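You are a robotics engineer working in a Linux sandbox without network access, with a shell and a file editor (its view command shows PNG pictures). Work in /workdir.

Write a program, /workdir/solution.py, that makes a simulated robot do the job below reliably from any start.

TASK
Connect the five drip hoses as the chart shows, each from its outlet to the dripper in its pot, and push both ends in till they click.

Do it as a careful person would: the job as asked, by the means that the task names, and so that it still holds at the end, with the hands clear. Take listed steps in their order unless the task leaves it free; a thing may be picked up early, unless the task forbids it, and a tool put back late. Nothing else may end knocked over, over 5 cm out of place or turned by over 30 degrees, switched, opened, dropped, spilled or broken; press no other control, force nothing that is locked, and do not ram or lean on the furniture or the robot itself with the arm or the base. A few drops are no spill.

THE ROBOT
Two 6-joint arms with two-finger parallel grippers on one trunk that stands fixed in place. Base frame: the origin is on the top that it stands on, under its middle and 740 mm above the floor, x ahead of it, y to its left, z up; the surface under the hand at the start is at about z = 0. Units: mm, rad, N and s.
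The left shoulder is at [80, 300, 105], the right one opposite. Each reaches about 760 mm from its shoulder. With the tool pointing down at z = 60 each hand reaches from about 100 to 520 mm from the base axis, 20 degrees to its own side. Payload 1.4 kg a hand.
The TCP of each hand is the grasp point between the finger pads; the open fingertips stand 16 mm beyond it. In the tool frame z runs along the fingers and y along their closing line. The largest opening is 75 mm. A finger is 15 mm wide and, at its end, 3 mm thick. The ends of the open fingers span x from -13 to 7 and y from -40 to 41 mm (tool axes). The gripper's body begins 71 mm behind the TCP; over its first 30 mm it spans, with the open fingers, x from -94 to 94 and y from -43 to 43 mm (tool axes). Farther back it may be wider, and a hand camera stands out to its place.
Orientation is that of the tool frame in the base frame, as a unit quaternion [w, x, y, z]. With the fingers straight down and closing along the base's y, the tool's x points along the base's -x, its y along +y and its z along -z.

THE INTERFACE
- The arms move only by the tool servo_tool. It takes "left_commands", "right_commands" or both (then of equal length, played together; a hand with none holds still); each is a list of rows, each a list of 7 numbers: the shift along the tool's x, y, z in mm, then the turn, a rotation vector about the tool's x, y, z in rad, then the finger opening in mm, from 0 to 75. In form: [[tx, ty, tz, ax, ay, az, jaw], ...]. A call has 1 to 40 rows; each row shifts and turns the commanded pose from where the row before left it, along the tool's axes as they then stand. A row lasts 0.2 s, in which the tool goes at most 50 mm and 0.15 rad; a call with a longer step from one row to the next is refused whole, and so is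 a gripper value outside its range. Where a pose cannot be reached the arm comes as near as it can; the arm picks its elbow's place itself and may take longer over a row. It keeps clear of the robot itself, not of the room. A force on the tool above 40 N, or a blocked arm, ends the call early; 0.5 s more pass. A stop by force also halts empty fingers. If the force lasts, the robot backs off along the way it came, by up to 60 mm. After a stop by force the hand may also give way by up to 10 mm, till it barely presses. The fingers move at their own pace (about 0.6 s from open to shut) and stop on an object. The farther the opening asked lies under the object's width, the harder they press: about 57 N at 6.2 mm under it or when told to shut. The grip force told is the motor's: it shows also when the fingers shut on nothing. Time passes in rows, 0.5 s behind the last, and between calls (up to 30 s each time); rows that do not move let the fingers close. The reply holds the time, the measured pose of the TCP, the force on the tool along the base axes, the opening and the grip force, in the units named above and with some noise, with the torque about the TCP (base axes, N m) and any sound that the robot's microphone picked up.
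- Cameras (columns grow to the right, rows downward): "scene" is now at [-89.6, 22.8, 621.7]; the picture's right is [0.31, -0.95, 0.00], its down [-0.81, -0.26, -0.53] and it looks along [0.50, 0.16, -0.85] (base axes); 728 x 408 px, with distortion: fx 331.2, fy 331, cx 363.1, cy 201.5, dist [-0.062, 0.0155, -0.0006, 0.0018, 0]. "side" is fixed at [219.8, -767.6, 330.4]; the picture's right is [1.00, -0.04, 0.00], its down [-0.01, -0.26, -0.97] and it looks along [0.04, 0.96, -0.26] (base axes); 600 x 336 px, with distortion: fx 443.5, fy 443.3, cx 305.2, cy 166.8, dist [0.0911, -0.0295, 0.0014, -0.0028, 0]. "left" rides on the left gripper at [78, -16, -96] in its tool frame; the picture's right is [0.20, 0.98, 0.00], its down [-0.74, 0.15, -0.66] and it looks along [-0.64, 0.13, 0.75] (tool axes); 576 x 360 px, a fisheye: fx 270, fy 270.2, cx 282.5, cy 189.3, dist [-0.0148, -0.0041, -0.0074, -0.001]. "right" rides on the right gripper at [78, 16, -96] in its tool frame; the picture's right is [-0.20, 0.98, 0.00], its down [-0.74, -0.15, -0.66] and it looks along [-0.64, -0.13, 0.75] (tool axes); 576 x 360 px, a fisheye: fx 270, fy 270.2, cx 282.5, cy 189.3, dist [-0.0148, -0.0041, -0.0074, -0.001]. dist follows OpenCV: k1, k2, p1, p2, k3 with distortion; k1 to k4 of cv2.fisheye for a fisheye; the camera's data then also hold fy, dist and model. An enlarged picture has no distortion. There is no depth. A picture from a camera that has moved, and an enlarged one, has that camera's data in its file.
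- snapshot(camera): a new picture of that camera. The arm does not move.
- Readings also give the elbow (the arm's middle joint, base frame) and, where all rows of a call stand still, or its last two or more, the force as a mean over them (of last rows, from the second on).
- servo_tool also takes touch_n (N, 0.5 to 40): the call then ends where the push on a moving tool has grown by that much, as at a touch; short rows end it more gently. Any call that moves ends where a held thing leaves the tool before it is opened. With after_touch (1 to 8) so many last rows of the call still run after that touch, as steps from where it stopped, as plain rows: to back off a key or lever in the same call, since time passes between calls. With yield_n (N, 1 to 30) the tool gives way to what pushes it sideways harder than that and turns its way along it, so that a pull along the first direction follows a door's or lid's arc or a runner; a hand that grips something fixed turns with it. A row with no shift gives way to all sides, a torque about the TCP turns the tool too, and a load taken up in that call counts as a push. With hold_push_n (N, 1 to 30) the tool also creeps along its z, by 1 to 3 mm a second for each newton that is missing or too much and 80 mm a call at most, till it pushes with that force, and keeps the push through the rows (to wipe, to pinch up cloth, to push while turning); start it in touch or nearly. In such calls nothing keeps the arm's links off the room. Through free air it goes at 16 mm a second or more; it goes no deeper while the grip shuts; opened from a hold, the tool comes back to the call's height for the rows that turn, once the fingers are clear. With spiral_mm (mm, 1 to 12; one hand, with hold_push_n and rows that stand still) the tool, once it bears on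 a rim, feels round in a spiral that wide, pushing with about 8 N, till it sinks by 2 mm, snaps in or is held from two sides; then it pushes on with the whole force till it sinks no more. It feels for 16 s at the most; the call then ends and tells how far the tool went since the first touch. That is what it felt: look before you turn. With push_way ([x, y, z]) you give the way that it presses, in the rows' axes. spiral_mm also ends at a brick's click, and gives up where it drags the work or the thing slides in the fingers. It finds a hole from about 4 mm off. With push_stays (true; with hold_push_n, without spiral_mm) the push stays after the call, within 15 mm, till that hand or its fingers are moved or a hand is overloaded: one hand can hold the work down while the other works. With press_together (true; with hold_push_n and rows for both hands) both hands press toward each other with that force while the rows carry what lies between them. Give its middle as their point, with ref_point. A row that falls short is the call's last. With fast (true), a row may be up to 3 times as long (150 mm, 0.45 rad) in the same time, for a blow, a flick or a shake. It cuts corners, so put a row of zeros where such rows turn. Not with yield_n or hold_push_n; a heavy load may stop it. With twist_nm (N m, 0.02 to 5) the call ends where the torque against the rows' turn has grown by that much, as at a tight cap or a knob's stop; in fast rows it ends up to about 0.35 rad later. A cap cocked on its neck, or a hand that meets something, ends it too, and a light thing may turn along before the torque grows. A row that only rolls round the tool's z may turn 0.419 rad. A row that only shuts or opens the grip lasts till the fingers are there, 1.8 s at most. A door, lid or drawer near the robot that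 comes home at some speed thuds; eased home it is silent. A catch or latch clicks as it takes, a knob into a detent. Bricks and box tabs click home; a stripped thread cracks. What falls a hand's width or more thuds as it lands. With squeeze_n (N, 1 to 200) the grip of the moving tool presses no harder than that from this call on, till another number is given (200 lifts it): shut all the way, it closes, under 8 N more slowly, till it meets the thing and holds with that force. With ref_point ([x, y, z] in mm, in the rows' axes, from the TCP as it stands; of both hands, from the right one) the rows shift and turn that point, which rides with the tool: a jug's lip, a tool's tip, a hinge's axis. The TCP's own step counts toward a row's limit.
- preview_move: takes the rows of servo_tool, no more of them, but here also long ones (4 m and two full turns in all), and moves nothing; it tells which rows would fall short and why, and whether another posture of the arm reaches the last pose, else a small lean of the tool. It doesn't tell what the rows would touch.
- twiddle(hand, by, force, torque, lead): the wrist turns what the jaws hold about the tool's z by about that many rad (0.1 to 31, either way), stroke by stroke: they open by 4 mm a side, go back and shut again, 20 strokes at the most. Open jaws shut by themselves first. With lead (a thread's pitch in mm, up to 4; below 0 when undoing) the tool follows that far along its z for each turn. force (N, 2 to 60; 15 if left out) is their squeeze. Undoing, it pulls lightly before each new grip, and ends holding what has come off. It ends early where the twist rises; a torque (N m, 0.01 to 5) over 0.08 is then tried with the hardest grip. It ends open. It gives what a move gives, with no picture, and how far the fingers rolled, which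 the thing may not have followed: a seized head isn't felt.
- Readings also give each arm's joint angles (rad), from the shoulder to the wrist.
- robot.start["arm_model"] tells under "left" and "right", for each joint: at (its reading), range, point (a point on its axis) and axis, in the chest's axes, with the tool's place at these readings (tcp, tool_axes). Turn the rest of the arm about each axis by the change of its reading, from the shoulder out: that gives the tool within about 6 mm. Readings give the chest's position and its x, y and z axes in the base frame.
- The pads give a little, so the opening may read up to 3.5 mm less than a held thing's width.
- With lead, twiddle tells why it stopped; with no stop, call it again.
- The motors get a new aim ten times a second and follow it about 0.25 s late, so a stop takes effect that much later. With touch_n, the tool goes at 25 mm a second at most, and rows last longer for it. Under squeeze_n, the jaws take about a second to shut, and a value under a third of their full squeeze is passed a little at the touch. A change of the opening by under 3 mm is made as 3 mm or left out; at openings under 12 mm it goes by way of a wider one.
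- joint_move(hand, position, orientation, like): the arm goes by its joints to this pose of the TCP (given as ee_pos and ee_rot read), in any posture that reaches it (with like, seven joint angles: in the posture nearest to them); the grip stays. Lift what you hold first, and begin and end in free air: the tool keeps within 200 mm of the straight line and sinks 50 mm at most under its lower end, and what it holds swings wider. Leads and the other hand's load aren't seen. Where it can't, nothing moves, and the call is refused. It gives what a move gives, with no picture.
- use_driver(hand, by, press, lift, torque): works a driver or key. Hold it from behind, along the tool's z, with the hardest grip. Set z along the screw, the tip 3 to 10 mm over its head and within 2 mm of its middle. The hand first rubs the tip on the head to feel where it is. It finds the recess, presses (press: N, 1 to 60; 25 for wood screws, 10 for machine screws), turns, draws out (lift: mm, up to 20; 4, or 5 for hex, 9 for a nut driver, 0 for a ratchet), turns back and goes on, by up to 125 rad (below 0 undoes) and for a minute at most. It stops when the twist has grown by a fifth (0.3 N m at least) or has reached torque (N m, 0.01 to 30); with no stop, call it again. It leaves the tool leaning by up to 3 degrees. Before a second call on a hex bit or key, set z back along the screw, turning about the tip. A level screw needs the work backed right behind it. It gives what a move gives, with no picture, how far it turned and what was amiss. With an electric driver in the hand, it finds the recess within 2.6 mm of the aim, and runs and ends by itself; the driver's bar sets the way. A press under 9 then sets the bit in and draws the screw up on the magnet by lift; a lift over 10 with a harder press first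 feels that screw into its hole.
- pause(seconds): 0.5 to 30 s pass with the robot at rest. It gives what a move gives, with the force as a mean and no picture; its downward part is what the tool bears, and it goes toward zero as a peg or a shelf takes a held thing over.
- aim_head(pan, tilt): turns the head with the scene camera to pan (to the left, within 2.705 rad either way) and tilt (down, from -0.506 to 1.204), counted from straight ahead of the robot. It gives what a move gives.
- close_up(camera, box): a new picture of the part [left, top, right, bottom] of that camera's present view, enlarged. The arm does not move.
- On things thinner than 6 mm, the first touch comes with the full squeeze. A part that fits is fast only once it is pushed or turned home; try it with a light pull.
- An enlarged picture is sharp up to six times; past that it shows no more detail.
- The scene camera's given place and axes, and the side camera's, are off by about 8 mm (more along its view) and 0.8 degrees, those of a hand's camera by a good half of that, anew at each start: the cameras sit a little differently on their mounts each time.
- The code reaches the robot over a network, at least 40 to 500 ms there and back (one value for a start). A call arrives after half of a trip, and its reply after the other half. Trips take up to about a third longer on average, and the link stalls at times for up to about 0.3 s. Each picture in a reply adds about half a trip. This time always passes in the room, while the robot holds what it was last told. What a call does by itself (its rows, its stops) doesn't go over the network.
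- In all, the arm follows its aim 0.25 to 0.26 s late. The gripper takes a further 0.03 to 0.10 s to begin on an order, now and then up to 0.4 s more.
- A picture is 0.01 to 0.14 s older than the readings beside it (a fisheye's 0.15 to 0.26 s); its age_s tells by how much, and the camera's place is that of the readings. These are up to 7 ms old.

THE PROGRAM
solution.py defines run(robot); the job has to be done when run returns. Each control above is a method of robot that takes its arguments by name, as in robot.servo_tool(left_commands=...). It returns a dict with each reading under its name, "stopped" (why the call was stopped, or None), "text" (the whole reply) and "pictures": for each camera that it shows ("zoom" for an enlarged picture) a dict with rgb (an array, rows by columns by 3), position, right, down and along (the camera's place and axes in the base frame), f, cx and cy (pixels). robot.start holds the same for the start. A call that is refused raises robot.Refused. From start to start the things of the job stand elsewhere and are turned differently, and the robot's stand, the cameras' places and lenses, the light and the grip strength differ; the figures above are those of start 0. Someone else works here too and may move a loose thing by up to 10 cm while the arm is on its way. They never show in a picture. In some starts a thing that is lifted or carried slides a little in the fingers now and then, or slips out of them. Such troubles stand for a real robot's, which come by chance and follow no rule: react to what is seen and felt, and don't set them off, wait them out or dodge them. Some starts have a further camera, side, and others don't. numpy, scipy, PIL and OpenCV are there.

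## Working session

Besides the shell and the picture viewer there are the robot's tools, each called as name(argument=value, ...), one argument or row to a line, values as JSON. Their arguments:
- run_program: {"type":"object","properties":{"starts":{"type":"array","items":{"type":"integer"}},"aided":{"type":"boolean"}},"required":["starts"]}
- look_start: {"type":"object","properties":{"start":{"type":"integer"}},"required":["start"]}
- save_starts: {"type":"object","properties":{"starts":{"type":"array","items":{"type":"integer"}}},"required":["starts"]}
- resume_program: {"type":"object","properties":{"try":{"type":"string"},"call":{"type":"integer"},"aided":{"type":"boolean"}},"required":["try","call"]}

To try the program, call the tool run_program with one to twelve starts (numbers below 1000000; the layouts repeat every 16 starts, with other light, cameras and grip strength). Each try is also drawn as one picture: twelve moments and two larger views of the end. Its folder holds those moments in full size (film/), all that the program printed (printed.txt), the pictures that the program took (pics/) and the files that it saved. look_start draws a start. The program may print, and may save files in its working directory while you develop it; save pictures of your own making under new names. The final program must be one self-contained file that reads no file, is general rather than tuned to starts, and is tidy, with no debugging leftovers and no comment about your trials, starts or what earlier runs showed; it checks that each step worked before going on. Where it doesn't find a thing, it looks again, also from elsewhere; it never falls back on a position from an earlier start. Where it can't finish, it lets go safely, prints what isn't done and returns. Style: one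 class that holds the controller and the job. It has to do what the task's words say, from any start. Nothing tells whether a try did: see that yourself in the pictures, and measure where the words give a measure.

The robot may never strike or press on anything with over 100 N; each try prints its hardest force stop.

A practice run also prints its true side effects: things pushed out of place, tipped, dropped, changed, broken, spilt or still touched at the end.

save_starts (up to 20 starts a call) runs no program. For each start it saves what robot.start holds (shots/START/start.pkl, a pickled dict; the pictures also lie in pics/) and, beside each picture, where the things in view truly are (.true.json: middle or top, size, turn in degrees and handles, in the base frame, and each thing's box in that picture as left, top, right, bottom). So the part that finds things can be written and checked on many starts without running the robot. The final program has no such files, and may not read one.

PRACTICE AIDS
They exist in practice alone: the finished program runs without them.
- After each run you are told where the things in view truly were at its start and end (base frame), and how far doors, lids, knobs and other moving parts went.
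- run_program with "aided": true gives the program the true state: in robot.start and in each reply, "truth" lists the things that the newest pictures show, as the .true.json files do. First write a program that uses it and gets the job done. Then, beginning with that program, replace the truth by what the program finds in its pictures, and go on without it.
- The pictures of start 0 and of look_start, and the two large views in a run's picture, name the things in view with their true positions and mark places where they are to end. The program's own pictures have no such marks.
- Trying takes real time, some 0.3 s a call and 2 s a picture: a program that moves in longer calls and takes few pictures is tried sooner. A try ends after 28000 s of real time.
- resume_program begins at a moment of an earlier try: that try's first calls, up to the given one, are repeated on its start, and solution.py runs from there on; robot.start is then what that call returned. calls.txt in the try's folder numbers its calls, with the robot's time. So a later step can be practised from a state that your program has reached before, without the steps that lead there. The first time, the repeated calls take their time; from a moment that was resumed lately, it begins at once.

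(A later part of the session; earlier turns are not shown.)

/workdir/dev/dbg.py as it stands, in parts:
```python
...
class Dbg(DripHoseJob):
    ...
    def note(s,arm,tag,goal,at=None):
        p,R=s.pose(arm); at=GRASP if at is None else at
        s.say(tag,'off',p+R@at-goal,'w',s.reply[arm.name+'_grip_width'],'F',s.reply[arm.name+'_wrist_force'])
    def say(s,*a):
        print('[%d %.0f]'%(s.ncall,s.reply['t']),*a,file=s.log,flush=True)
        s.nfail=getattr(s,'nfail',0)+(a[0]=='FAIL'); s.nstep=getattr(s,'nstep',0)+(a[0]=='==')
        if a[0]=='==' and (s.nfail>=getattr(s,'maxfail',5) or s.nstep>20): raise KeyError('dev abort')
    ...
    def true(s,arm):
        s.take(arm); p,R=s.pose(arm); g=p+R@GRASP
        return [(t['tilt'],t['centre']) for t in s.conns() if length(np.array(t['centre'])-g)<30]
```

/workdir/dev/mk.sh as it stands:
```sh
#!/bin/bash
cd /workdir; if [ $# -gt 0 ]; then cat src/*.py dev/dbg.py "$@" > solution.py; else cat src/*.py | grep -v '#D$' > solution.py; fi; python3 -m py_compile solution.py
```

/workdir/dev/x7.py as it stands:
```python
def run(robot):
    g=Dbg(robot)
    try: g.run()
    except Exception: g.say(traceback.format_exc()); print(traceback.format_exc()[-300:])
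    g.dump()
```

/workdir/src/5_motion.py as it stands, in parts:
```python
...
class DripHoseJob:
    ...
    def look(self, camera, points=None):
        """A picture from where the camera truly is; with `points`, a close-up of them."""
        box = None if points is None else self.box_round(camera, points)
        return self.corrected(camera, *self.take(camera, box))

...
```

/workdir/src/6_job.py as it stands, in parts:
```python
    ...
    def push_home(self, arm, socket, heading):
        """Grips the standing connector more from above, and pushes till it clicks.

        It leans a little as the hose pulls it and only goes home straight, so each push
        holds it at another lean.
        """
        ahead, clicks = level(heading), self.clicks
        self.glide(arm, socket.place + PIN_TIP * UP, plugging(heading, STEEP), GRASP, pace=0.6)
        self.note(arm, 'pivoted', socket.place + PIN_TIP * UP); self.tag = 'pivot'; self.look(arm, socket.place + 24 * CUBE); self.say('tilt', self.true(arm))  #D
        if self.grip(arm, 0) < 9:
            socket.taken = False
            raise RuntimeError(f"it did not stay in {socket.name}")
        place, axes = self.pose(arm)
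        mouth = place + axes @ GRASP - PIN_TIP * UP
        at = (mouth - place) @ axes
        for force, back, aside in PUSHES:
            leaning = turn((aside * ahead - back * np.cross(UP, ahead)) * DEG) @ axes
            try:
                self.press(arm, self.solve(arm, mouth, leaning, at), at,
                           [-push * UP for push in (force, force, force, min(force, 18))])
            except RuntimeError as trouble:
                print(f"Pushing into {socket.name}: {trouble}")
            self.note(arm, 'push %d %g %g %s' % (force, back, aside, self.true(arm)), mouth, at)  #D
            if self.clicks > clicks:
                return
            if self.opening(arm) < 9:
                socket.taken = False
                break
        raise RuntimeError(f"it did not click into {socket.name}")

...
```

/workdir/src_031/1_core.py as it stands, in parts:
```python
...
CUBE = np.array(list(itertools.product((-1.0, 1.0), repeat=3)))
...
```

```bash
cd /workdir && cat src/1_core.py src/3_hoses.py src/4_outlines.py dev/dbg.py
```

```text
"""Connects five drip hoses, each from its outlet on the manifold to the dripper in its pot.

The chart is read with the head camera, and the arms and cameras are calibrated on the manifold's
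digits and the chart's icons.  Each hose end is then picked up with a leaning hand, set upright
into its socket under the hand camera, gripped again from above and pushed till it clicks.
Lengths are in mm and angles in rad; places are in the base frame unless a name says otherwise.
"""
import itertools
from types import SimpleNamespace as Bag

import cv2
import numpy as np
from scipy.optimize import least_squares
from scipy.spatial.transform import Rotation

UP = np.array([0.0, 0.0, 1.0])
FLAT = np.array([1.0, 1.0, 0.0])
DEG = np.pi / 180
CUBE = np.array(list(itertools.product((-1.0, 1.0), repeat=3)))

# The arms.
JOINTS = [0, 1, 3, 4, 5, 6]                              # the readings that belong to real joints
SHOULDER, UPPER_ARM, FOREARM, WRIST = (20.0, 41.0), 264.0, (245.0, 60.0), 74.0
WRIST_IN_TOOL = np.array([-44.0, 0.0, -166.3])
STIFFNESS = np.array([80.0, 80.0, 80.0, 10.0, 10.0, 10.0]) * 1000       # N mm per rad
FINGER_TIP = np.array([6.0, 1.5, 15.0])                  # the end as the camera sees it, when shut
FRICTION = np.array([5.0, 9.0, 9.0, 10.0, 8.0, 7.0]) / 1000             # a joint's lag in rad


def unit(v):
    v = np.asarray(v, float)
    return v / (np.linalg.norm(v, axis=-1, keepdims=True) + 1e-12)


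def length(v):
    return np.linalg.norm(v, axis=-1)


def level(azimuth):
    """The horizontal direction of an azimuth."""
    return np.stack([np.cos(azimuth), np.sin(azimuth), np.zeros_like(azimuth, float)], -1)


def azimuth_of(v):
    return np.arctan2(v[1], v[0])


def turn(vector):
    return cv2.Rodrigues(np.asarray(vector, float))[0]


def turn_vector(matrix):
    return Rotation.from_matrix(matrix).as_rotvec()


def axes_from(z, x):
    """The right-handed axes with this z, and with x as near to the given one as can be."""
    z = unit(z)
    x = unit(x - z * (x @ z))
    return np.column_stack([x, np.cross(z, x), z])


def holding(pin, front, angle):
    """The tool's axes when a pin points along `pin`, at `angle` to the fingers.

    The hand and its camera lie toward `front`, which is square to the pin.
    """
    return axes_from(np.cos(angle) * pin - np.sin(angle) * front,
                     np.sin(angle) * pin + np.cos(angle) * front)


def picking(azimuth, angle):
    """The tool's axes over a lying connector whose pin points to `azimuth`."""
    return holding(level(azimuth), UP, angle)


def plugging(heading, angle):
    """The tool's axes at an upright connector that the hand comes to along `heading`."""
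    return holding(-UP, -level(heading), angle)


def forward(arm, q):
    """The tool's place and axes, and a point on and the direction of each joint's axis."""
    steps = [(0, 0, 0), (SHOULDER[0], 0, SHOULDER[1]), (0, 0, UPPER_ARM),
             (FOREARM[0], 0, FOREARM[1]), (0, 0, -WRIST), (0, 0, 0)]
    own = np.array([(0, 0, -arm.side), (0, 1, 0), (0, 1, 0), (0, 1, 0),
                    (arm.side, 0, 0), (0, 0, arm.side)], float)
    angles = q - np.array([0, 0, 1, 1, 1, 0]) * np.pi / 2
    place, axes, points, directions = arm.base, np.eye(3), [], []
    for step, axis, angle in zip(steps, own, angles):
        place = place + axes @ step
        points.append(place)
        directions.append(axes @ axis)
        axes = axes @ turn(axis * angle)
    axes = axes * [-1, 1, -1]
    return place - axes @ WRIST_IN_TOOL, axes, np.array(points), np.array(directions)


def inverse(arm, place, axes):
    """The joint angles for a pose of the tool; not finite where it is out of reach."""
    wrist = place + axes @ WRIST_IN_TOOL - arm.base
    swing = azimuth_of(wrist)
    m = turn(-swing * UP) @ (axes * [-1, 1, -1])
    pitch, yaw = np.arctan2(m[0, 2], m[2, 2]), -np.arcsin(np.clip(m[1, 2], -1, 1))
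    out = np.hypot(*wrist[:2]) - SHOULDER[0] + WRIST * np.sin(pitch)
    up = wrist[2] - SHOULDER[1] + WRIST * np.cos(pitch)
    forearm = np.hypot(*FOREARM)
    cosine = (out ** 2 + up ** 2 - UPPER_ARM ** 2 - forearm ** 2) / (2 * UPPER_ARM * forearm)
    if abs(cosine) > 1:
        return np.full(6, np.nan)
    bend = np.arccos(cosine)
    lift = np.arctan2(out, up) - np.arctan2(forearm * np.sin(bend), UPPER_ARM + forearm * cosine)
    elbow = bend - np.arctan2(*FOREARM) + np.pi / 2
    return np.array([-arm.side * swing, lift, elbow, pitch - lift - elbow + np.pi,
                     arm.side * yaw + np.pi / 2, arm.side * np.arctan2(m[1, 0], m[1, 1])])


def joint_room(arm, q):
    """How far the joint nearest to its limit is from it; -1 for a pose out of reach."""
    if not np.isfinite(q).all():
        return -1.0
    return min((q - arm.limits[:, 0]).min(), (arm.limits[:, 1] - q).min())


def joint_load(arm, q, force, at):
    """The joints' torques for a force at a point that is given in the tool's axes."""
    place, axes, points, directions = forward(arm, q)
    return np.cross(directions, place + axes @ at - points) @ force


def joint_error(arm, q):
    """By how much the joints truly stand off their readings: a bias, and a sag under the hand."""
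    moment = joint_load(arm, q, -UP, np.array([-30.0, 0.0, -100.0])) / 100
    return arm.bias + arm.sag * moment


def truly(arm, q):
    """What `forward` gives, for where the arm truly is at these readings."""
    place, axes, points, directions = forward(arm, q + joint_error(arm, q))
    return place + arm.shift, axes, points + arm.shift, directions


# Bounds on how a colour differs from the table's: in log red over blue, log green, log brightness.
TINTS = {"green": ((-0.3, 0.55), (0.2, 9), (-9, 0.2)),
         "black": ((0.02, 0.45), (-0.2, 0.16), (-9, -0.38)),
         "white": ((0.1, 0.5), (-0.15, 0.15), (0.15, 9)),
         "brown": ((0.45, 9), (-0.3, 0.09), (-9, 0.1)),
         "grey": ((0.09, 0.42), (-0.15, 0.15), (-0.36, 0.17)),
         "brass": ((0.55, 9), (0.1, 9), (-9, 9))}
# A connector along its pin, from its middle: the hose's start, the body's two ends, the pin's tip.
TAIL, BODY_BACK, BODY_FRONT, PIN_TIP = -19.5, -13.5, 8.5, 19.5
BODY_RADIUS, PIN_RADIUS, HOSE_WIDTH, HOSE_LENGTH = 6.0, 3.0, 5.0, 416.0
SURE = 0.74                               # the score from which a connector or piece is beyond doubt


def tint_maps(view, grid, bodies=()):
    """For each hose colour and for brass, how surely each point of a 1 mm grid has it.

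    What lies behind the convex `bodies`, each given by its corners, is left out.
    """
    rgb = view.rgb.copy()
    for corners in bodies:
        if ((corners - view.place) @ view.axes[:, 2]).min() > 20:
            cv2.fillConvexPoly(rgb, cv2.convexHull(np.int32(project(view, corners))), (0, 0, 0))
    rgb = sample(rgb, project(view, grid))
    tints = np.log(rgb + 6) @ np.float32([[1, -0.5, 1 / 3], [0, 1, 1 / 3], [-1, -0.5, 1 / 3]])
    seen = cv2.erode((rgb.min(-1) > 0).astype(np.uint8), disc(3)) > 0
    if seen.sum() < 100:
        return {name: np.zeros(seen.shape, np.float32) for name in TINTS}
    table = np.median(tints[seen & (tints[..., 0] <= np.percentile(tints[seen, 0], 40))], 0)
    for _ in range(3):
        bare = np.float32(seen & (abs(tints - table) < (0.07, 0.06, 0.35)).all(-1))
        table = (blur(tints * bare[..., None], 14) + 0.01 * table) / (blur(bare, 14) + 0.01)[..., None]
    tints = blur(tints - table, 0.6)
    maps = {}
    for name, bounds in TINTS.items():
        low, high = np.transpose(bounds)
        inside = (np.minimum(tints - low, high - tints) / (0.08, 0.08, 0.14)).min(-1)
        maps[name] = np.float32(seen * np.clip(inside + 0.5, 0, 1))
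    return maps


def laid_on(image, x, y, azimuth, along, across):
    """An image of a 1 mm grid at points along and across each of several poses, a row for each."""
    x, y, azimuth = (np.reshape(value, (-1, 1)) for value in (x, y, azimuth))
    along, across = np.ravel(along), np.ravel(across)
    rows = x + along * np.cos(azimuth) - across * np.sin(azimuth)
    columns = y + along * np.sin(azimuth) + across * np.cos(azimuth)
    return sample(image, np.dstack([columns, rows]))


def end_stencil():
    """Points along and across a lying connector, and weights for its colour and for brass there."""
    along, across = np.meshgrid(np.arange(-30, 24, 1.5), np.arange(-11, 11.1, 1.375))
    off = abs(across)

    def share(first, last, inner, outer):
        mask = (along > first) & (along < last) & (off >= inner) & (off < outer)
        return mask / mask.sum()

    own = (0.35 * share(BODY_BACK, BODY_FRONT, 0, 3.5) + 0.35 * share(BODY_BACK, BODY_FRONT, 3.5, 6)
           + 0.1 * share(-30, BODY_BACK, 0, 2.5) - 0.5 * share(-22, BODY_FRONT, 7.5, 12)
           - 0.3 * share(BODY_FRONT + 1, 24, 0, 8) - 0.1 * share(-30, TAIL, 4, 8))
    brass = 0.4 * share(BODY_FRONT, PIN_TIP - 2, 0, 3) - 0.4 * share(BODY_FRONT, 24, 5, 9)
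    used = (own != 0) | (brass != 0)
    return along[used], across[used], own[used], brass[used]


def find_ends(maps, grid, colour):
    """The lying connectors of that colour, the surest first: middle, the pin's azimuth, score."""
    along, across, *weights = end_stencil()

    def best(poses):
        poses = np.array(list(itertools.product(*poses)))
        body, pin = (laid_on(maps[name], *poses.T, along, across) @ weight
                     for name, weight in zip((colour, "brass"), weights))
        scores = body + pin - 2 * np.maximum(0.12 - pin, 0)
        return (*poses[scores.argmax()], scores.max())

    thick = blur(maps[colour], 3.5) - 0.7 * blur(maps[colour], 9)
    near_brass = cv2.dilate(blur(maps["brass"], 2.5), disc(49)) > 0.1
    spots = np.argwhere((thick >= cv2.dilate(thick, disc(9))) & (thick > 0.22) & near_brass)
    ends = []
    for x, y in sorted(spots, key=lambda spot: -thick[tuple(spot)])[:40]:
        azimuth, span = 0.0, np.pi
        for reach, count in ((7.5, 7), (2.0, 5), (0.6, 5)):
            steps = np.linspace(-reach, reach, count)
            x, y, azimuth, score = best((x + steps, y + steps, azimuth + np.linspace(-span, span, 25)))
            span = max(span / 12, 0.08)
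        ends.append(Bag(middle=grid[0, 0] + (x, y, 0), azimuth=azimuth, score=score, colour=colour,
                        width=2 * BODY_RADIUS))
    return distinct([end for end in ends if end.score > 0.6])


def distinct(ends):
    """The surest first, without those that are the same connector again."""
    kept = []
    for end in sorted(ends, key=lambda end: -end.score):
        if all(length(end.middle - other.middle) > 14 for other in kept):
            kept.append(end)
    return kept


def find_pieces(maps, grid, colour):
    """Straight pieces of that hose, about a centimetre apart: middle and azimuth."""
    alone = maps[colour] - 0.5 * np.max([maps[name] for name in maps if name != colour], 0)
    spots = np.argwhere(blur(maps[colour], 1.2) > 0.5)
    spots = spots[np.unique(spots // 10, axis=0, return_index=True)[1]][:400]
    core = np.meshgrid(np.arange(-14, 15, 2), (-0.6, 0.6))
    flanks = np.meshgrid(np.arange(-14, 15, 2), (-6, -4, 4, 6))
    asides, azimuths = np.meshgrid(np.arange(-4, 4.1, 0.67), np.arange(36) * np.pi / 36)
    pieces = []
    for spot in spots:
        x, y = spot[0] - asides * np.sin(azimuths), spot[1] + asides * np.cos(azimuths)
        scores = (laid_on(alone, x, y, azimuths, *core).mean(1)
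                  - laid_on(maps[colour], x, y, azimuths, *flanks).mean(1))
        i = scores.argmax()
        if scores[i] > 0.5:
            pieces.append(Bag(middle=grid[0, 0] + (x.flat[i], y.flat[i], 0), azimuth=azimuths.flat[i],
                              score=scores[i], colour=colour, width=HOSE_WIDTH))
    return pieces


def traced(pieces, start):
    """The pieces in their order along the hose from `start`, turned that way, each with its `run`."""
    chain, place, run = [], start, 0.0
    while pieces:
        piece = min(pieces, key=lambda piece: length(piece.middle - place))
        way = piece.middle - place
        if chain and length(way) > 80:
            break
        place, run = piece.middle, run + length(way)
        piece.azimuth, piece.run = piece.azimuth + np.pi * (level(piece.azimuth) @ way < 0), run
        pieces = [other for other in pieces if length(other.middle - place) > 12]
        chain.append(piece)
    return chain


def clutter(maps, grid, thing, behind):
    """How many mm² of other things lie where the fingers come down beside a connector or piece."""
    edge = thing.width / 2
    along, across = np.meshgrid(np.arange(-behind, 9), np.r_[-8:0, 1:9])
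    pose = (*(thing.middle - grid[0, 0])[:2], thing.azimuth, along, across + np.sign(across) * (edge + 1.5))
    fringe = (thing.colour, "black", "grey")              # blur and shadow have these tints
    found = [laid_on(image, *pose) * (abs(across.ravel()) > (3 if name in fringe else 0))
             for name, image in maps.items()]
    return float((np.max(found, 0) > 0.6).sum())
def strokes(first, last, count):
    """A line as short strokes, each a pair of points."""
    points = np.linspace(first, last, count + 1)
    return np.stack([points[:-1], points[1:]], 1)


def socket_outline(eye, top, radius, height):
    """The strokes of an upright cylinder's edges as they show from `eye`."""
    toward = azimuth_of(eye - top)
    grazing = np.arccos(radius / length((eye - top) * FLAT))
    near = radius * level(toward + np.linspace(-grazing, grazing, 25))
    far = radius * level(toward + np.linspace(grazing, 2 * np.pi - grazing, 25))
    arcs = [np.stack([arc[:-1], arc[1:]], 1) for arc in (near, far, near - height * UP)]
    sides = [strokes(point - 0.5 * UP, point - (height - 0.5) * UP, 24) for point in near[[0, -1]]]
    return top + np.concatenate(arcs + sides)


def pin_outline(eye, tip, pin):
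    """The strokes of a connector's pin and of its body's front as they show from `eye`."""
    across = unit(np.cross(pin, eye - tip))
    toward = np.cross(across, pin)
    long, wide = PIN_TIP - BODY_FRONT, PIN_RADIUS
    lines = [((long - 0.5, wide, 0), (2.2, wide, 0), 14), ((1.8, wide - 0.1, 0), (0.2, wide - 0.9, 0), 3),
             ((0, 0, 0), (0, wide - 1.2, 0), 4), ((long, 0, 3), (long, 5.8, 3), 9),
             ((long + 0.3, 6.25, 0), (long + 3, 6.25, 0), 5)]
    half = np.concatenate([strokes(*line) for line in lines])
    return tip + np.concatenate([half, half * (1, -1, 1)]) @ np.array([-pin, across, toward])


def fit_outline(view, outline, spread):
    """The numbers, of about this spread, that lay `outline` on the picture's edges, and a score to 1.

    `outline` turns the numbers into strokes.
    """
    spread = np.array(spread, float)
    x, reach = np.zeros(len(spread)), 2.3 * spread
    for sigma, step in ((5.0, 6.0), (2.5, 2.2), (1.2, 0.8), (1.0, 0.3)):
        drawn = project(view, outline(x))
        middles, normals = drawn.mean(1), unit(drawn[:, 1] - drawn[:, 0]) @ [[0, 1], [-1, 0]]
        effects = np.array([((project(view, outline(x + nudge)).mean(1) - middles) * normals).sum(1)
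                            for nudge in np.diag(spread) / 10]) * 10 / spread[:, None]
        steps = step / np.percentile(abs(effects), 85, axis=1)
        ranges = [np.arange(-n, n + 1) * size for n, size in zip(np.round(reach / steps), steps)]
        changes = np.array(list(itertools.product(*ranges)))
        moves = changes @ effects
        offsets = np.arange(-abs(moves).max() - sigma, abs(moves).max() + sigma + 1, 0.5)
        profiles = sample(blur(view.rgb, sigma), middles[:, None] + offsets[:, None] * normals[:, None])
        rise = length(np.gradient(profiles, axis=1)) * 4 * sigma / (profiles.mean((1, 2))[:, None] + 30)
        edges = np.float32(rise / (rise + 0.2) * (profiles.min(-1) > 0))
        scores = edges[np.arange(len(edges)), np.int32((moves - offsets[0]) * 2 + 0.5)].mean(1)
        best = np.argmax(scores - 0.006 * (((x + changes) / spread) ** 2).sum(1))
        x, reach = x + changes[best], np.minimum(1.6 * steps, 2.3 * spread)
    return x, scores[best]


def fit_pin(view, tip, pin):
    """The shift of a held pin's tip, as its parts across and along the view, its direction, a score."""
    ways = axes_from(tip - view.place, pin).T
    x, score = fit_outline(view, lambda x: pin_outline(view.place, tip + x[:3] @ ways, unit(pin + x[3] * ways[1])),
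                           (2.5, 1.0, 2.0, 0.04))
    return x[:2] @ ways[:2], x[2] * ways[2], unit(pin + x[3] * ways[1]), score


def fit_socket(view, top, height, slack=1.0):
    """The shift of a socket's top, as its parts across and along the view, and a score."""
    ways = axes_from(top - view.place, UP).T
    x, score = fit_outline(view, lambda x: socket_outline(view.place, top + x @ ways, SOCKET_RADIUS, height),
                           np.array([1.2, 1.2, 2.8]) * slack)
    return x[:2] @ ways[:2], x[2] * ways[2], score


def find_socket(view, guess, height):
    """The top of a socket that is within a centimetre of `guess`, seen from above, and a score."""
    rings = sorted((find_ring(view, guess + rise * UP, 13) for rise in (-8, -4, 0, 4, 8)),
                   key=lambda ring: -ring[1])
    starts = [view.place + unit(ring - view.place) * length(guess - view.place) for ring, _ in rings[:2]]
    fits = [(start, *fit_socket(view, start, height, 1.7)) for start in starts + [guess]]
    start, across, along, score = max(fits, key=lambda fit: fit[3])
    return start + across + along, score


# ---------------- development only ----------------
import pickle,time,traceback
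np.set_printoptions(precision=1,suppress=True,linewidth=170)
class Dbg(DripHoseJob):
    def __init__(s,robot):
        s.log=open('log.txt','w'); s.shots=[]; s.T={}; s.ncall=0
        class P:
            start=robot.start; Refused=robot.Refused
            def __getattr__(_,n):
                def f(**k):
                    r=getattr(robot,n)(**k); s.ncall+=1
                    if r.get('stopped') or r.get('heard'): s.say('!!',n,r.get('stopped'),r.get('heard'))
                    if 'truth' in r and r.get('pictures'): s.truth=r['truth']
                    return r
                return f
        if 'left' not in robot.start.get('pictures',{}) or 'arm_model' not in robot.start:
            d=pickle.load(open('/workdir/shots/0/start.pkl','rb')); robot.start['arm_model']=d['arm_model']; robot.start['pictures']=d['pictures']
            if 'left_ee_pos' not in robot.start: r=robot.pause(seconds=.5); robot.start.update({k:v for k,v in r.items() if k!='pictures'})
            robot.start['chest position']=robot.start.get('chest position',d['chest position'])
        super().__init__(P())
    def restore(s,run,plugged=()):
        S=pickle.load(open(f'/workdir/runs/{run}/state.pkl','rb'))
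        for a,b in zip(s.arms,S['arms']): vars(a).update({k:b[k] for k in ('shift','bias','sag','mount','eye','gaze')})
        s.head.mount=S['head']; s.manifold=S['manifold']; s.pots=S['pots']; s.hoses=S['hoses']; s.white=S['white']; s.chart_x=S['chart_x']
        for h in s.hoses:
            h.misses=[]; h.draws=0; h.setbacks=0
            for k in h.sockets: k.plugged=k.taken=k.name in plugged; k.failed=[]
        s.outlets=[h.sockets[0] for h in s.hoses]
        for a in s.arms:
            if abs(s.joints(a)-PARKED).max()<.05: a.command=PARKED; a.parked=True
        s.aim_head()
        for a in s.arms: s.take(a)
    def note(s,arm,tag,goal,at=None):
        p,R=s.pose(arm); at=GRASP if at is None else at
        s.say(tag,'off',p+R@at-goal,'w',s.reply[arm.name+'_grip_width'],'F',s.reply[arm.name+'_wrist_force'])
    def say(s,*a):
        print('[%d %.0f]'%(s.ncall,s.reply['t']),*a,file=s.log,flush=True)
        s.nfail=getattr(s,'nfail',0)+(a[0]=='FAIL'); s.nstep=getattr(s,'nstep',0)+(a[0]=='==')
        if a[0]=='==' and (s.nfail>=getattr(s,'maxfail',5) or s.nstep>20): raise KeyError('dev abort')
    def take(s,camera,box=None):
        v,q=super().take(camera,box); c=s.corrected(camera,v,q)
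        s.shots.append(dict(n=s.ncall,cam=camera.name,zoom=box is not None,raw={k:x for k,x in vars(v).items() if k!='rgb'},q=q,place=c.place,axes=c.axes,tool=None if q is None else s.pose(camera,q),truth=getattr(s,'truth',None),tag=getattr(s,'tag','')))
        return v,q
    def adjust(s,*a):
        pickle.dump((a[0],[(c.name,vars(v),q) for c,v,q in a[1]],[(f[0].name,vars(f[1]),*f[2:]) for f in a[2]]),open('adjust.pkl','wb')) if getattr(s,'keep',0) else 0
        t=time.process_time(); super().adjust(*a); s.say('adjust %.1fs'%(time.process_time()-t),'head',s.head.mount[:3],s.head.mount[3:]/DEG,'manifold',s.manifold.place)
        for m in s.arms: s.say(m.name,m.shift,m.bias/DEG,m.sag*1000,m.mount[:3],m.mount[3:]/DEG)
    def dump(s):
        pickle.dump(dict(shots=s.shots,arms=[{k:v for k,v in vars(a).items() if k!='view'} for a in s.arms],head=s.head.mount,manifold=s.manifold,pots=s.pots,hoses=s.hoses,white=s.white,chart_x=s.chart_x),open('state.pkl','wb'))
    def conns(s,colour=None): return [t for t in s.truth if t['name'].endswith('connector') and (colour is None or t['name'].startswith(colour))]
    def true(s,arm):
        s.take(arm); p,R=s.pose(arm); g=p+R@GRASP
        return [(t['tilt'],t['centre']) for t in s.conns() if length(np.array(t['centre'])-g)<30]
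```

```bash
cd /workdir && cat src/2_vision.py; cat tmp/show.py; ls runs | tail -12
```

```text
# The things of the job.
POT_HUES = {"red": 356, "orange": 22, "yellow": 45, "blue": 215, "purple": 275}
CHART_BARS = {"green": (0.22, 0.56, 0.32), "black": (0.22, 0.22, 0.24), "white": (1.0, 1.0, 1.0),
              "brown": (0.55, 0.37, 0.28), "grey": (0.68, 0.69, 0.74)}         # as parts of white
PITCH = 50.0
DIGIT_PITCH, DIGIT_Z, DIGIT_AHEAD = 49.5, 18.0, 21.0     # on the slope before the outlets
OUTLET_Z, DRIPPER_Z, RIM_Z, PLANT_Z = 44.0, 95.0, 78.0, 150.0
OUTLET_HEIGHT, DRIPPER_HEIGHT = 10.0, 20.3
POT_RADIUS, SOCKET_RADIUS, RING_RADIUS = 46.0, 9.5, 3.9


def view_of(picture):
    """A picture with its camera's data, as the functions below take it."""
    u, _, vt = np.linalg.svd(np.column_stack([picture[k] for k in ("right", "down", "along")]))
    return Bag(rgb=np.asarray(picture["rgb"], np.float32), axes=u @ vt,
               place=np.array(picture["position"], float),
               focal=np.array([picture["f"], picture.get("fy", picture["f"])]),
               centre=np.array([picture["cx"], picture["cy"]]),
               dist=picture.get("dist"), fisheye=picture.get("model") == "fisheye")


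def placed(view, place, axes):
    return Bag(**{**vars(view), "place": place, "axes": axes})


def through_lens(view, xy):
    """Where the lens puts what an ideal camera of its kind would show at xy."""
    if view.dist is None:
        return xy
    x, y, k = xy[..., 0], xy[..., 1], view.dist
    r2 = x * x + y * y
    if view.fisheye:
        r2 = np.minimum(r2, 1.7)
        return xy * (1 + r2 * (k[0] + r2 * (k[1] + r2 * (k[2] + r2 * k[3]))))[..., None]
    gain = 1 + r2 * (k[0] + r2 * (k[1] + r2 * k[4]))
    return np.stack([x * gain + 2 * k[2] * x * y + k[3] * (r2 + 2 * x * x),
                     y * gain + 2 * k[3] * x * y + k[2] * (r2 + 2 * y * y)], -1)


def project(view, points):
    seen = (np.asarray(points, float) - view.place) @ view.axes
    if view.fisheye:
        xy = unit(seen[..., :2]) * np.arctan2(length(seen[..., :2]), seen[..., 2])[..., None]
    else:
        xy = seen[..., :2] / np.maximum(seen[..., 2:], 1.0)
    return through_lens(view, xy) * view.focal + view.centre


def on_level(view, pixels, z):
    """The points at height z that these pixels show."""
    bent = (np.asarray(pixels, float) - view.centre) / view.focal
    xy = bent.copy()
    for _ in range(10):
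        xy += bent - through_lens(view, xy)
    off = length(xy)[..., None]
    rays = np.concatenate([unit(xy) * np.sin(off), np.cos(off)] if view.fisheye
                          else [xy, np.ones_like(off)], -1) @ view.axes.T
    return view.place + rays * ((z - view.place[2]) / rays[..., 2])[..., None]


def sample(image, pixels):
    """The image at these pixels, which come as rows by columns by 2; zero outside of it."""
    return cv2.remap(image, np.asarray(pixels, np.float32), None, cv2.INTER_LINEAR)


def blur(image, sigma):
    return cv2.GaussianBlur(image, (0, 0), sigma)


def disc(diameter):
    return cv2.getStructuringElement(cv2.MORPH_ELLIPSE, (int(diameter) | 1,) * 2)


def grid_round(middle, half, step):
    """Points of the level plane through `middle`: x grows with the row, y with the column."""
    half = np.broadcast_to(half, 2)
    x, y = (np.arange(-h, h + step / 2, step) for h in half)
    return middle + np.stack(np.meshgrid(x, y, [0.0], indexing="ij"), -1)[:, :, 0]


def peak_of(scores):
    return np.unravel_index(np.argmax(scores), scores.shape)


def white_of(rgb):
    soft = blur(rgb, 1.2)
    pale = soft.min(-1)
    return soft[pale >= np.percentile(pale, 98)].mean(0)


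def pot_colour_masks(rgb, white):
    """For each pot colour, the pixels that have it."""
    hue, saturation, value = cv2.split(cv2.cvtColor(blur(rgb, 0.7) / white, cv2.COLOR_RGB2HSV))
    off = np.abs((hue[..., None] - list(POT_HUES.values()) + 180) % 360 - 180)
    vivid = (saturation > 0.4) & (value > 0.3) & (off.min(-1) < 22)
    least = {"blue": 0.55, "yellow": 0.6, "orange": 0.6}
    return {name: vivid & (off.argmin(-1) == i) & (saturation > least.get(name, 0))
            for i, name in enumerate(POT_HUES)}


def blobs(mask, least, widest):
    """Each blob's window in the picture, its mask there, and the mask of a band round it."""
    count, labels, stats, _ = cv2.connectedComponentsWithStats(mask.astype(np.uint8))
    for i, (left, top, width, height, area) in enumerate(stats[1:], 1):
        inside = min(left, top, mask.shape[1] - left - width, mask.shape[0] - top - height) > 4
        if inside and area >= least and max(width, height) <= widest:
            window = np.s_[top - 5:top + height + 5, left - 5:left + width + 5]
            blob = (labels[window] == i).astype(np.uint8)
            yield window, blob > 0, cv2.dilate(blob, disc(9)) > cv2.dilate(blob, disc(5))


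def middle_of(window, weights):
    rows, columns = np.mgrid[window]
    return np.array([(weights * columns).sum(), (weights * rows).sum()]) / weights.sum()


def digit_spots(view):
    """The middles of white marks on black, as the manifold's digits are."""
    pale = blur(view.rgb, 0.6).min(-1)
    ground = cv2.morphologyEx(pale, cv2.MORPH_OPEN, disc(21))
    spots = []
    for window, blob, band in blobs((pale > 1.7 * ground + 15) & (ground < 100), 10, 70):
        bright, dark = np.percentile(pale[window][blob], 80), np.percentile(pale[window][band], 90)
        red, _, blue = np.median(view.rgb[window][band], 0)
        if bright > 100 and dark < 0.55 * bright and red < 1.6 * blue + 10:        # not a ring on brass
            near = cv2.dilate(blob.astype(np.uint8), disc(5))
            spots.append(middle_of(window, near * np.maximum(pale[window] - dark, 0)))
    return np.reshape(spots, (-1, 2))


def icon_spots(view):
    """The middle of each pot icon of the chart that is in full view, by its colour."""
    white = white_of(view.rgb)
    pale = (view.rgb / white).min(-1)
    spots = {}
    for name, mask in pot_colour_masks(view.rgb, white).items():
        mask = cv2.morphologyEx(mask.astype(np.uint8), cv2.MORPH_OPEN, disc(5))
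        found = [(blob.sum(), *middle_of(window, blob)) for window, blob, band in blobs(mask, 40, 90)
                 if np.percentile(pale[window][band], 15) > 0.65 and blob.mean() > 0.2]
        if found:
            spots[name] = np.array(max(found)[1:])
    return spots


def read_chart(view):
    """The hose and the pot colour of each line of the chart from the top down, or None."""
    icons = icon_spots(view)
    if len(icons) < len(POT_HUES):
        return None
    pots = sorted(icons, key=lambda name: icons[name][1])
    pitches = np.gradient([icons[name][1] for name in pots])
    misfit = []
    for name, pitch in zip(pots, pitches):
        window = np.stack(np.meshgrid(np.linspace(-1.4, -0.9, 9), np.linspace(0, 0.45, 24)), -1)
        strip = sample(view.rgb, icons[name] + pitch * window).mean(1)
        paper = np.percentile(strip, 85, axis=0)
        bar = min((np.median(strip[i:i + 9], 0) for i in range(16)), key=np.sum) / paper
        misfit.append(length(bar - np.array(list(CHART_BARS.values()))))
    order = min(itertools.permutations(range(len(pots))),
                key=lambda order: np.array(misfit)[range(len(pots)), order].sum())
    if max(row[i] for row, i in zip(misfit, order)) > 0.35:
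        return None
    return [(list(CHART_BARS)[i], pot) for i, pot in zip(order, pots)]


def digit_row(view):
    """The places of the manifold's five digits from left to right, or None."""
    spots = on_level(view, digit_spots(view), DIGIT_Z)
    rows = []
    for first, last in itertools.permutations(spots, 2):
        if first[1] > last[1] and abs(length(last - first) - 4 * PITCH) < 14:
            gaps = length(np.linspace(first, last, 5)[:, None] - spots)
            if gaps.min(1).max() < 5:
                rows.append((gaps.min(1).sum(), spots[gaps.argmin(1)]))
    return min(rows, key=lambda row: row[0])[1] if rows else None


def match_digits(expected, spots, gate):
    """Pairs of digit number and pixel: within `gate`, or without one by the whole row's pattern."""
    if not len(spots):
        return []
    offsets = spots[None] - expected[:, None]
    if gate is None:
        gate = 0.35 * length(np.diff(expected, axis=0)).min()
        shift = min(offsets[2], key=lambda shift: length(offsets - shift).min(1).max())
        offsets = offsets - shift
        if length(offsets).min(1).max() > gate:
            return []
    return [(i, spots[gaps.argmin()]) for i, gaps in enumerate(length(offsets)) if gaps.min() <= gate]


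def finger_tips(view, expected, behind):
    """The pixels of the two dark fingertips, which point from `behind` to about `expected`."""
    grey = blur(view.rgb.max(-1), 1.0)
    dark = (grey < 0.62 * np.percentile(grey, 70)).astype(np.uint8)
    _, labels = cv2.connectedComponents(cv2.morphologyEx(dark, cv2.MORPH_OPEN, disc(5)))
    tips = []
    for tip, root in zip(expected, behind):
        pixels = np.argwhere(labels)[:, ::-1]
        if not len(pixels):
            return None
        column, row = pixels[length(pixels - root).argmin()]
        pixels = np.argwhere(labels == labels[row, column])[:, ::-1]
        pixels = pixels[length(pixels - tip) < 1.5 * length(tip - root)]
        ahead = pixels @ unit(tip - root)
        tips.append(pixels[ahead > ahead.max() - 3].mean(0))
    return np.array(tips)


def find_pot(views, white, name, middle, half):
    """The middle of that pot's rim and how much of the rim is seen, in a region of the table."""
    step = 2.0
    grid = grid_round(middle * FLAT + RIM_Z * UP, half, step)
    masks = [sample(pot_colour_masks(view.rgb, white)[name].astype(np.float32), project(view, grid))
             for view in views]
    radius = length(grid_round(np.zeros(3), POT_RADIUS + 8, step))
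    rim, soil = np.abs(radius - POT_RADIUS + 2.5) < 2, radius < POT_RADIUS - 20
    scores = cv2.filter2D(np.max(masks, 0), -1, rim / rim.sum() - soil / soil.sum())
    return grid[peak_of(scores)], scores.max()


def find_ring(view, guess, half):
    """The best place near `guess`, at its height, for a socket's white ring, and its score to 1."""
    step = 0.4
    grid = grid_round(guess, half + 8, step)
    pale = blur(sample(np.log(view.rgb.min(-1) + 20), project(view, grid)), 0.8)
    size = pale.shape[::-1]

    def at(offset):
        return cv2.warpAffine(pale, np.float32([[1, 0, -offset[1] / step], [0, 1, -offset[0] / step]]),
                              size, borderMode=cv2.BORDER_REPLICATE)

    scores = 0
    for out in level(np.arange(16) * np.pi / 8):
        ridge = at(out * RING_RADIUS) - np.maximum(at(out * 1.6), at(out * 6.6))
        scores = scores + np.clip(ridge / 0.25, -1, 1) / 16
    scores[length(grid - guess) > half] = -1
    return grid[peak_of(scores)], scores.max()


exec(open('/workdir/tmp/lib.py').read())
# usage: show.py run cols width tag1,tag2 [slice]
r=sorted(glob.glob('/workdir/runs/'+sys.argv[1]+'*'))[-1]; S=load_run(r); tags=sys.argv[4].split(','); W=int(sys.argv[3]); ims=[]
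L=[s for s in S['shots'] if (s['zoom'] or s['tag']=='pick') and any(s['tag'].startswith(t) for t in tags)]
if len(sys.argv)>5: L=eval('L['+sys.argv[5]+']')
for s in L:
    im=cv2.imread(s['file']); k=W/im.shape[1]; im=cv2.resize(im,None,fx=k,fy=k,interpolation=cv2.INTER_AREA)
    if s['cam']!='scene': im=im[::-1,::-1].copy()
    cv2.putText(im,'%d %s'%(s['n'],s['tag']),(3,14),0,.45,(0,255,255),1); ims.append(im)
sheet(ims,int(sys.argv[2]))
032_start109
033_start109
034_start109
035_start109
036_start109
037_start109
038_start109
039_start109
040_start109
040_start126
041_start109
041_start126
```

```bash
cd /workdir && python3 - <<'P'
s=open('dev/dbg.py').read()
s=s.replace("""    def true(s,arm):
""","""    def true(s,arm,go=True):
        if not go or not hasattr(s,'truth'): return ''
""")
open('dev/dbg.py','w').write(s)
s=open('src/6_job.py').read()
s=s.replace("self.note(arm, 'push %d %g %g %s' % (force, back, aside, self.true(arm)), mouth, at)  #D","self.note(arm, 'push %d %g %g %s' % (force, back, aside, self.true(arm, force > 30)), mouth, at)  #D")
s=s.replace("; self.tag = 'pivot'; self.look(arm, socket.place + 24 * CUBE); self.say('tilt', self.true(arm))  #D","; self.tag = 'pivot'; self.look(arm, socket.place + 24 * CUBE); self.say('tilt', self.true(arm, False))  #D")
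open('src/6_job.py','w').write(s)
P
grep -n "def true" -A4 dev/dbg.py; dev/mk.sh dev/x7.py
```

```text
53:    def true(s,arm,go=True):
54-        if not go or not hasattr(s,'truth'): return ''
55-        s.take(arm); p,R=s.pose(arm); g=p+R@GRASP
56-        return [(t['tilt'],t['centre']) for t in s.conns() if length(np.array(t['centre'])-g)<30]
```

run_program(
  starts=[177,178,179,181],
  aided=true,
)

```text
start 177: the program ran to its end; ended at 894 s after 547 calls; force stops 0; side effects: none; picture: runs/042_start177/film.png
truly, at the start (base frame, mm): green drip hose middle [296.0, -71.0, 3.0]; green hose connector middle [284.0, 155.0, 6.0], turned -178.0 degrees; green hose connector middle [307.0, -297.0, 6.0], turned -178.0 degrees; black drip hose middle [379.0, -10.0, 6.0]; black hose connector middle [405.0, 208.0, 6.0], turned 175.0 degrees; black hose connector middle [369.0, -221.0, 7.0], turned -39.0 degrees; white drip hose middle [263.0, 47.0, 3.0]; white hose connector middle [232.0, 271.0, 6.0], turned -173.0 degrees; white hose connector middle [283.0, -179.0, 6.0], turned 178.0 degrees; brown drip hose middle [343.0, -79.0, 3.0]; brown hose connector middle [323.0, 146.0, 6.0], turned -178.0 degrees; brown hose connector middle [363.0, -305.0, 6.0], turned 176.0 degrees; grey drip hose middle [199.0, -7.0, 3.0]; grey hose connector middle [140.0, 211.0, 6.0], turned -165.0 degrees; grey hose connector middle [258.0, -226.0, 6.0], turned -165.0 degrees; red orchid pot middle [489.0, 232.0, 74.0], turned -72.0 degrees
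truly, at the end (base frame, mm): green drip hose middle [537.0, 31.0, 145.0]; green hose connector middle [433.0, 84.0, 53.0], turned -11.0 degrees; green hose connector middle [493.0, -28.0, 108.0], turned -170.0 degrees; black drip hose middle [508.0, 104.0, 155.0]; black hose connector middle [431.0, 34.0, 53.0], turned -11.0 degrees; black hose connector middle [468.0, 225.0, 107.0], turned -146.0 degrees; white drip hose middle [515.0, -138.0, 138.0]; white hose connector middle [429.0, -16.0, 53.0], turned -11.0 degrees; white hose connector middle [487.0, -279.0, 107.0], turned -170.0 degrees; brown drip hose middle [533.0, 28.0, 126.0]; brown hose connector middle [503.0, 99.0, 107.0], turned -11.0 degrees; brown hose connector middle [427.0, -66.0, 53.0], turned -169.0 degrees; grey drip hose middle [526.0, -136.0, 154.0]; grey hose connector middle [495.0, -150.0, 108.0], turned 11.0 degrees; grey hose connector middle [425.0, -116.0, 53.0], turned -169.0 degrees

start 178: the program ran to its end; ended at 710 s after 476 calls; force stops 0; side effects: dl grey hose is still touched; picture: runs/042_start178/film.png
truly, at the start (base frame, mm): green drip hose middle [273.0, -61.0, 3.0]; green hose connector middle [276.0, 165.0, 6.0], turned -173.0 degrees; green hose connector middle [289.0, -287.0, 6.0], turned -174.0 degrees; black drip hose middle [292.0, 36.0, 3.0]; black hose connector middle [256.0, 257.0, 6.0], turned -177.0 degrees; black hose connector middle [328.0, -186.0, 6.0], turned -172.0 degrees; white drip hose middle [229.0, -59.0, 3.0]; white hose connector middle [200.0, 164.0, 6.0], turned -174.0 degrees; white hose connector middle [248.0, -283.0, 6.0], turned -172.0 degrees; brown drip hose middle [232.0, 95.0, 4.0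]; brown hose connector middle [252.0, 320.0, 6.0], turned 174.0 degrees; brown hose connector middle [201.0, -128.0, 6.0], turned 177.0 degrees; grey drip hose middle [120.0, 84.0, 3.0]; grey hose connector middle [183.0, 301.0, 6.0], turned 163.0 degrees; grey hose connector middle [57.0, -134.0, 6.0], turned 163.0 degrees; red orchid pot middle [388.0, 339.0, 74.0], turned -90.0 degrees
truly, at the end (base frame, mm): green drip hose middle [327.0, 122.0, 77.0]; green hose connector middle [265.0, 169.0, 6.0], turned -16.0 degrees; green hose connector middle [340.0, 234.0, 54.0], turned 177.0 degrees; black drip hose middle [222.0, 54.0, 4.0]; black hose connector middle [189.0, 242.0, 6.0], turned -93.0 degrees; black hose connector middle [183.0, -144.0, 6.0], turned -120.0 degrees; white drip hose middle [396.0, -12.0, 127.0]; white hose connector middle [304.0, 141.0, 54.0], turned -33.0 degrees; white hose connector middle [397.0, -178.0, 107.0], turned -171.0 degrees; brown drip hose middle [420.0, 131.0, 126.0]; brown hose connector middle [406.0, 208.0, 107.0], turned -9.0 degrees; brown hose connector middle [287.0, 94.0, 54.0], turned 169.0 degrees; grey drip hose middle [130.0, 188.0, 9.0]; grey hose connector middle [184.0, 364.0, 6.0], turned 171.0 degrees; grey hose connector middle [172.0, -21.0, 6.0], turned -165.0 degrees; red orchid pot middle [388.0, 339.0, 74.0], turned -90.0 degrees
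The grey hose: outlet 5 is not to be seen.
The green hose: a pose is out of reach.
The black hose: outlet 2 is not to be seen.
The grey hose: its pin is not to be seen in the fingers.
The black hose: outlet 2 is not to be seen.
^^^^^^^^^^^^^^^^^^^^^^^^^^^^^^^^^^^^^^^
  File "solution.py", line 1553, in say
    if a[0]=='==' and (s.nfail>=getattr(s,'maxfail',5) or s.nstep>20): raise KeyError('dev abort')
                                                                       ^^^^^^^^^^^^^^^^^^^^^^^^^^^
KeyError: 'dev abort'

start 179: the program ran to its end; ended at 991 s after 527 calls; force stops 0; side effects: none; picture: runs/042_start179/film.png
truly, at the start (base frame, mm): green drip hose middle [276.0, -13.0, 3.0]; green hose connector middle [278.0, 213.0, 6.0], turned 179.0 degrees; green hose connector middle [273.0, -240.0, 6.0], turned -103.0 degrees; black drip hose middle [356.0, -48.0, 3.0]; black hose connector middle [352.0, 179.0, 6.0], turned -180.0 degrees; black hose connector middle [360.0, -274.0, 6.0], turned -180.0 degrees; white drip hose middle [264.0, -146.0, 3.0]; white hose connector middle [214.0, 75.0, 6.0], turned -166.0 degrees; white hose connector middle [316.0, -367.0, 6.0], turned -166.0 degrees; brown drip hose middle [300.0, -97.0, 4.0]; brown hose connector middle [318.0, 128.0, 6.0], turned 176.0 degrees; brown hose connector middle [281.0, -323.0, 6.0], turned -171.0 degrees; grey drip hose middle [217.0, -169.0, 3.0]; grey hose connector middle [177.0, 54.0, 6.0], turned -170.0 degrees; grey hose connector middle [257.0, -392.0, 6.0], turned -170.0 degrees; purple orchid pot middle [473.0, -339.0, 74.0], turned -101.0 degrees
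truly, at the end (base frame, mm): green drip hose middle [518.0, -3.0, 158.0]; green hose connector middle [418.0, 18.0, 53.0], turned -10.0 degrees; green hose connector middle [496.0, -76.0, 107.0], turned -169.0 degrees; black drip hose middle [496.0, 71.0, 150.0]; black hose connector middle [447.0, 190.0, 107.0], turned -9.0 degrees; black hose connector middle [422.0, -32.0, 53.0], turned -169.0 degrees; white drip hose middle [461.0, -26.0, 87.0]; white hose connector middle [379.0, -31.0, 9.0], turned -2.0 degrees; white hose connector middle [441.0, -104.0, 41.0], turned -135.0 degrees; brown drip hose middle [528.0, -25.0, 115.0]; brown hose connector middle [496.0, 50.0, 107.0], turned -10.0 degrees; brown hose connector middle [428.0, -132.0, 53.0], turned -169.0 degrees; grey drip hose middle [534.0, -208.0, 138.0]; grey hose connector middle [495.0, -198.0, 108.0], turned 10.0 degrees; grey hose connector middle [431.0, -182.0, 53.0], turned -171.0 degrees
The white hose: it is not where it was seen.
The white hose: it is not where it was seen.
The white hose: it is not where it was seen.
The white hose: it is not where it was seen.
The white hose: it is not where it was seen.
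^^^^^^^^^^^^^^^^^^^^^^^^^^^^^^^^^^^^^^^
  File "solution.py", line 1553, in say
    if a[0]=='==' and (s.nfail>=getattr(s,'maxfail',5) or s.nstep>20): raise KeyError('dev abort')
                                                                       ^^^^^^^^^^^^^^^^^^^^^^^^^^^
KeyError: 'dev abort'

start 181: the program ran to its end; ended at 1052 s after 630 calls; force stops 0; side effects: none; picture: runs/042_start181/film.png
truly, at the start (base frame, mm): green drip hose middle [331.0, -76.0, 3.0]; green hose connector middle [293.0, 147.0, 6.0], turned -89.0 degrees; green hose connector middle [369.0, -299.0, 6.0], turned -169.0 degrees; black drip hose middle [343.0, 46.0, 3.0]; black hose connector middle [352.0, 272.0, 6.0], turned 179.0 degrees; black hose connector middle [333.0, -180.0, 6.0], turned -168.0 degrees; white drip hose middle [172.0, -40.0, 3.0]; white hose connector middle [146.0, 185.0, 6.0], turned -174.0 degrees; white hose connector middle [198.0, -265.0, 6.0], turned -174.0 degrees; brown drip hose middle [290.0, 28.0, 3.0]; brown hose connector middle [319.0, 253.0, 6.0], turned 172.0 degrees; brown hose connector middle [261.0, -196.0, 6.0], turned 172.0 degrees; grey drip hose middle [246.0, -145.0, 3.0]; grey hose connector middle [225.0, 80.0, 6.0], turned -175.0 degrees; grey hose connector middle [267.0, -371.0, 6.0], turned -176.0 degrees; purple orchid pot middle [459.0, -275.0, 74.0], turned -100.0 degrees
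truly, at the end (base frame, mm): green drip hose middle [439.0, 31.0, 96.0]; green hose connector middle [475.0, -46.0, 108.0], turned -35.0 degrees; green hose connector middle [434.0, 60.0, 53.0], turned -170.0 degrees; black drip hose middle [505.0, 109.0, 151.0]; black hose connector middle [451.0, 221.0, 107.0], turned -10.0 degrees; black hose connector middle [434.0, 10.0, 53.0], turned -169.0 degrees; white drip hose middle [504.0, -166.0, 107.0]; white hose connector middle [434.0, -40.0, 53.0], turned -10.0 degrees; white hose connector middle [440.0, -272.0, 107.0], turned -170.0 degrees; brown drip hose middle [434.0, 16.0, 73.0]; brown hose connector middle [502.0, 90.0, 107.0], turned -10.0 degrees; brown hose connector middle [433.0, -90.0, 53.0], turned -168.0 degrees; grey drip hose middle [539.0, -159.0, 126.0]; grey hose connector middle [493.0, -152.0, 107.0], turned 29.0 degrees; grey hose connector middle [433.0, -140.0, 54.0], turned -169.0 degrees; purple orchid pot middle [460.0, -275.0, 74.0], turned -100.0 degrees
The grey hose: the right arm stopped: stopped in row 23 (right hand): the arm was blocked; the commanded pose is now the measured one.
The grey hose: the orange pot is not to be seen.
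The green hose: the right arm stopped: stopped in row 23 (right hand): the arm was blocked; the commanded pose is now the measured one.
The green hose: the left arm stopped: stopped in row 25 (left hand): the arm was blocked; the commanded pose is now the measured one.
```

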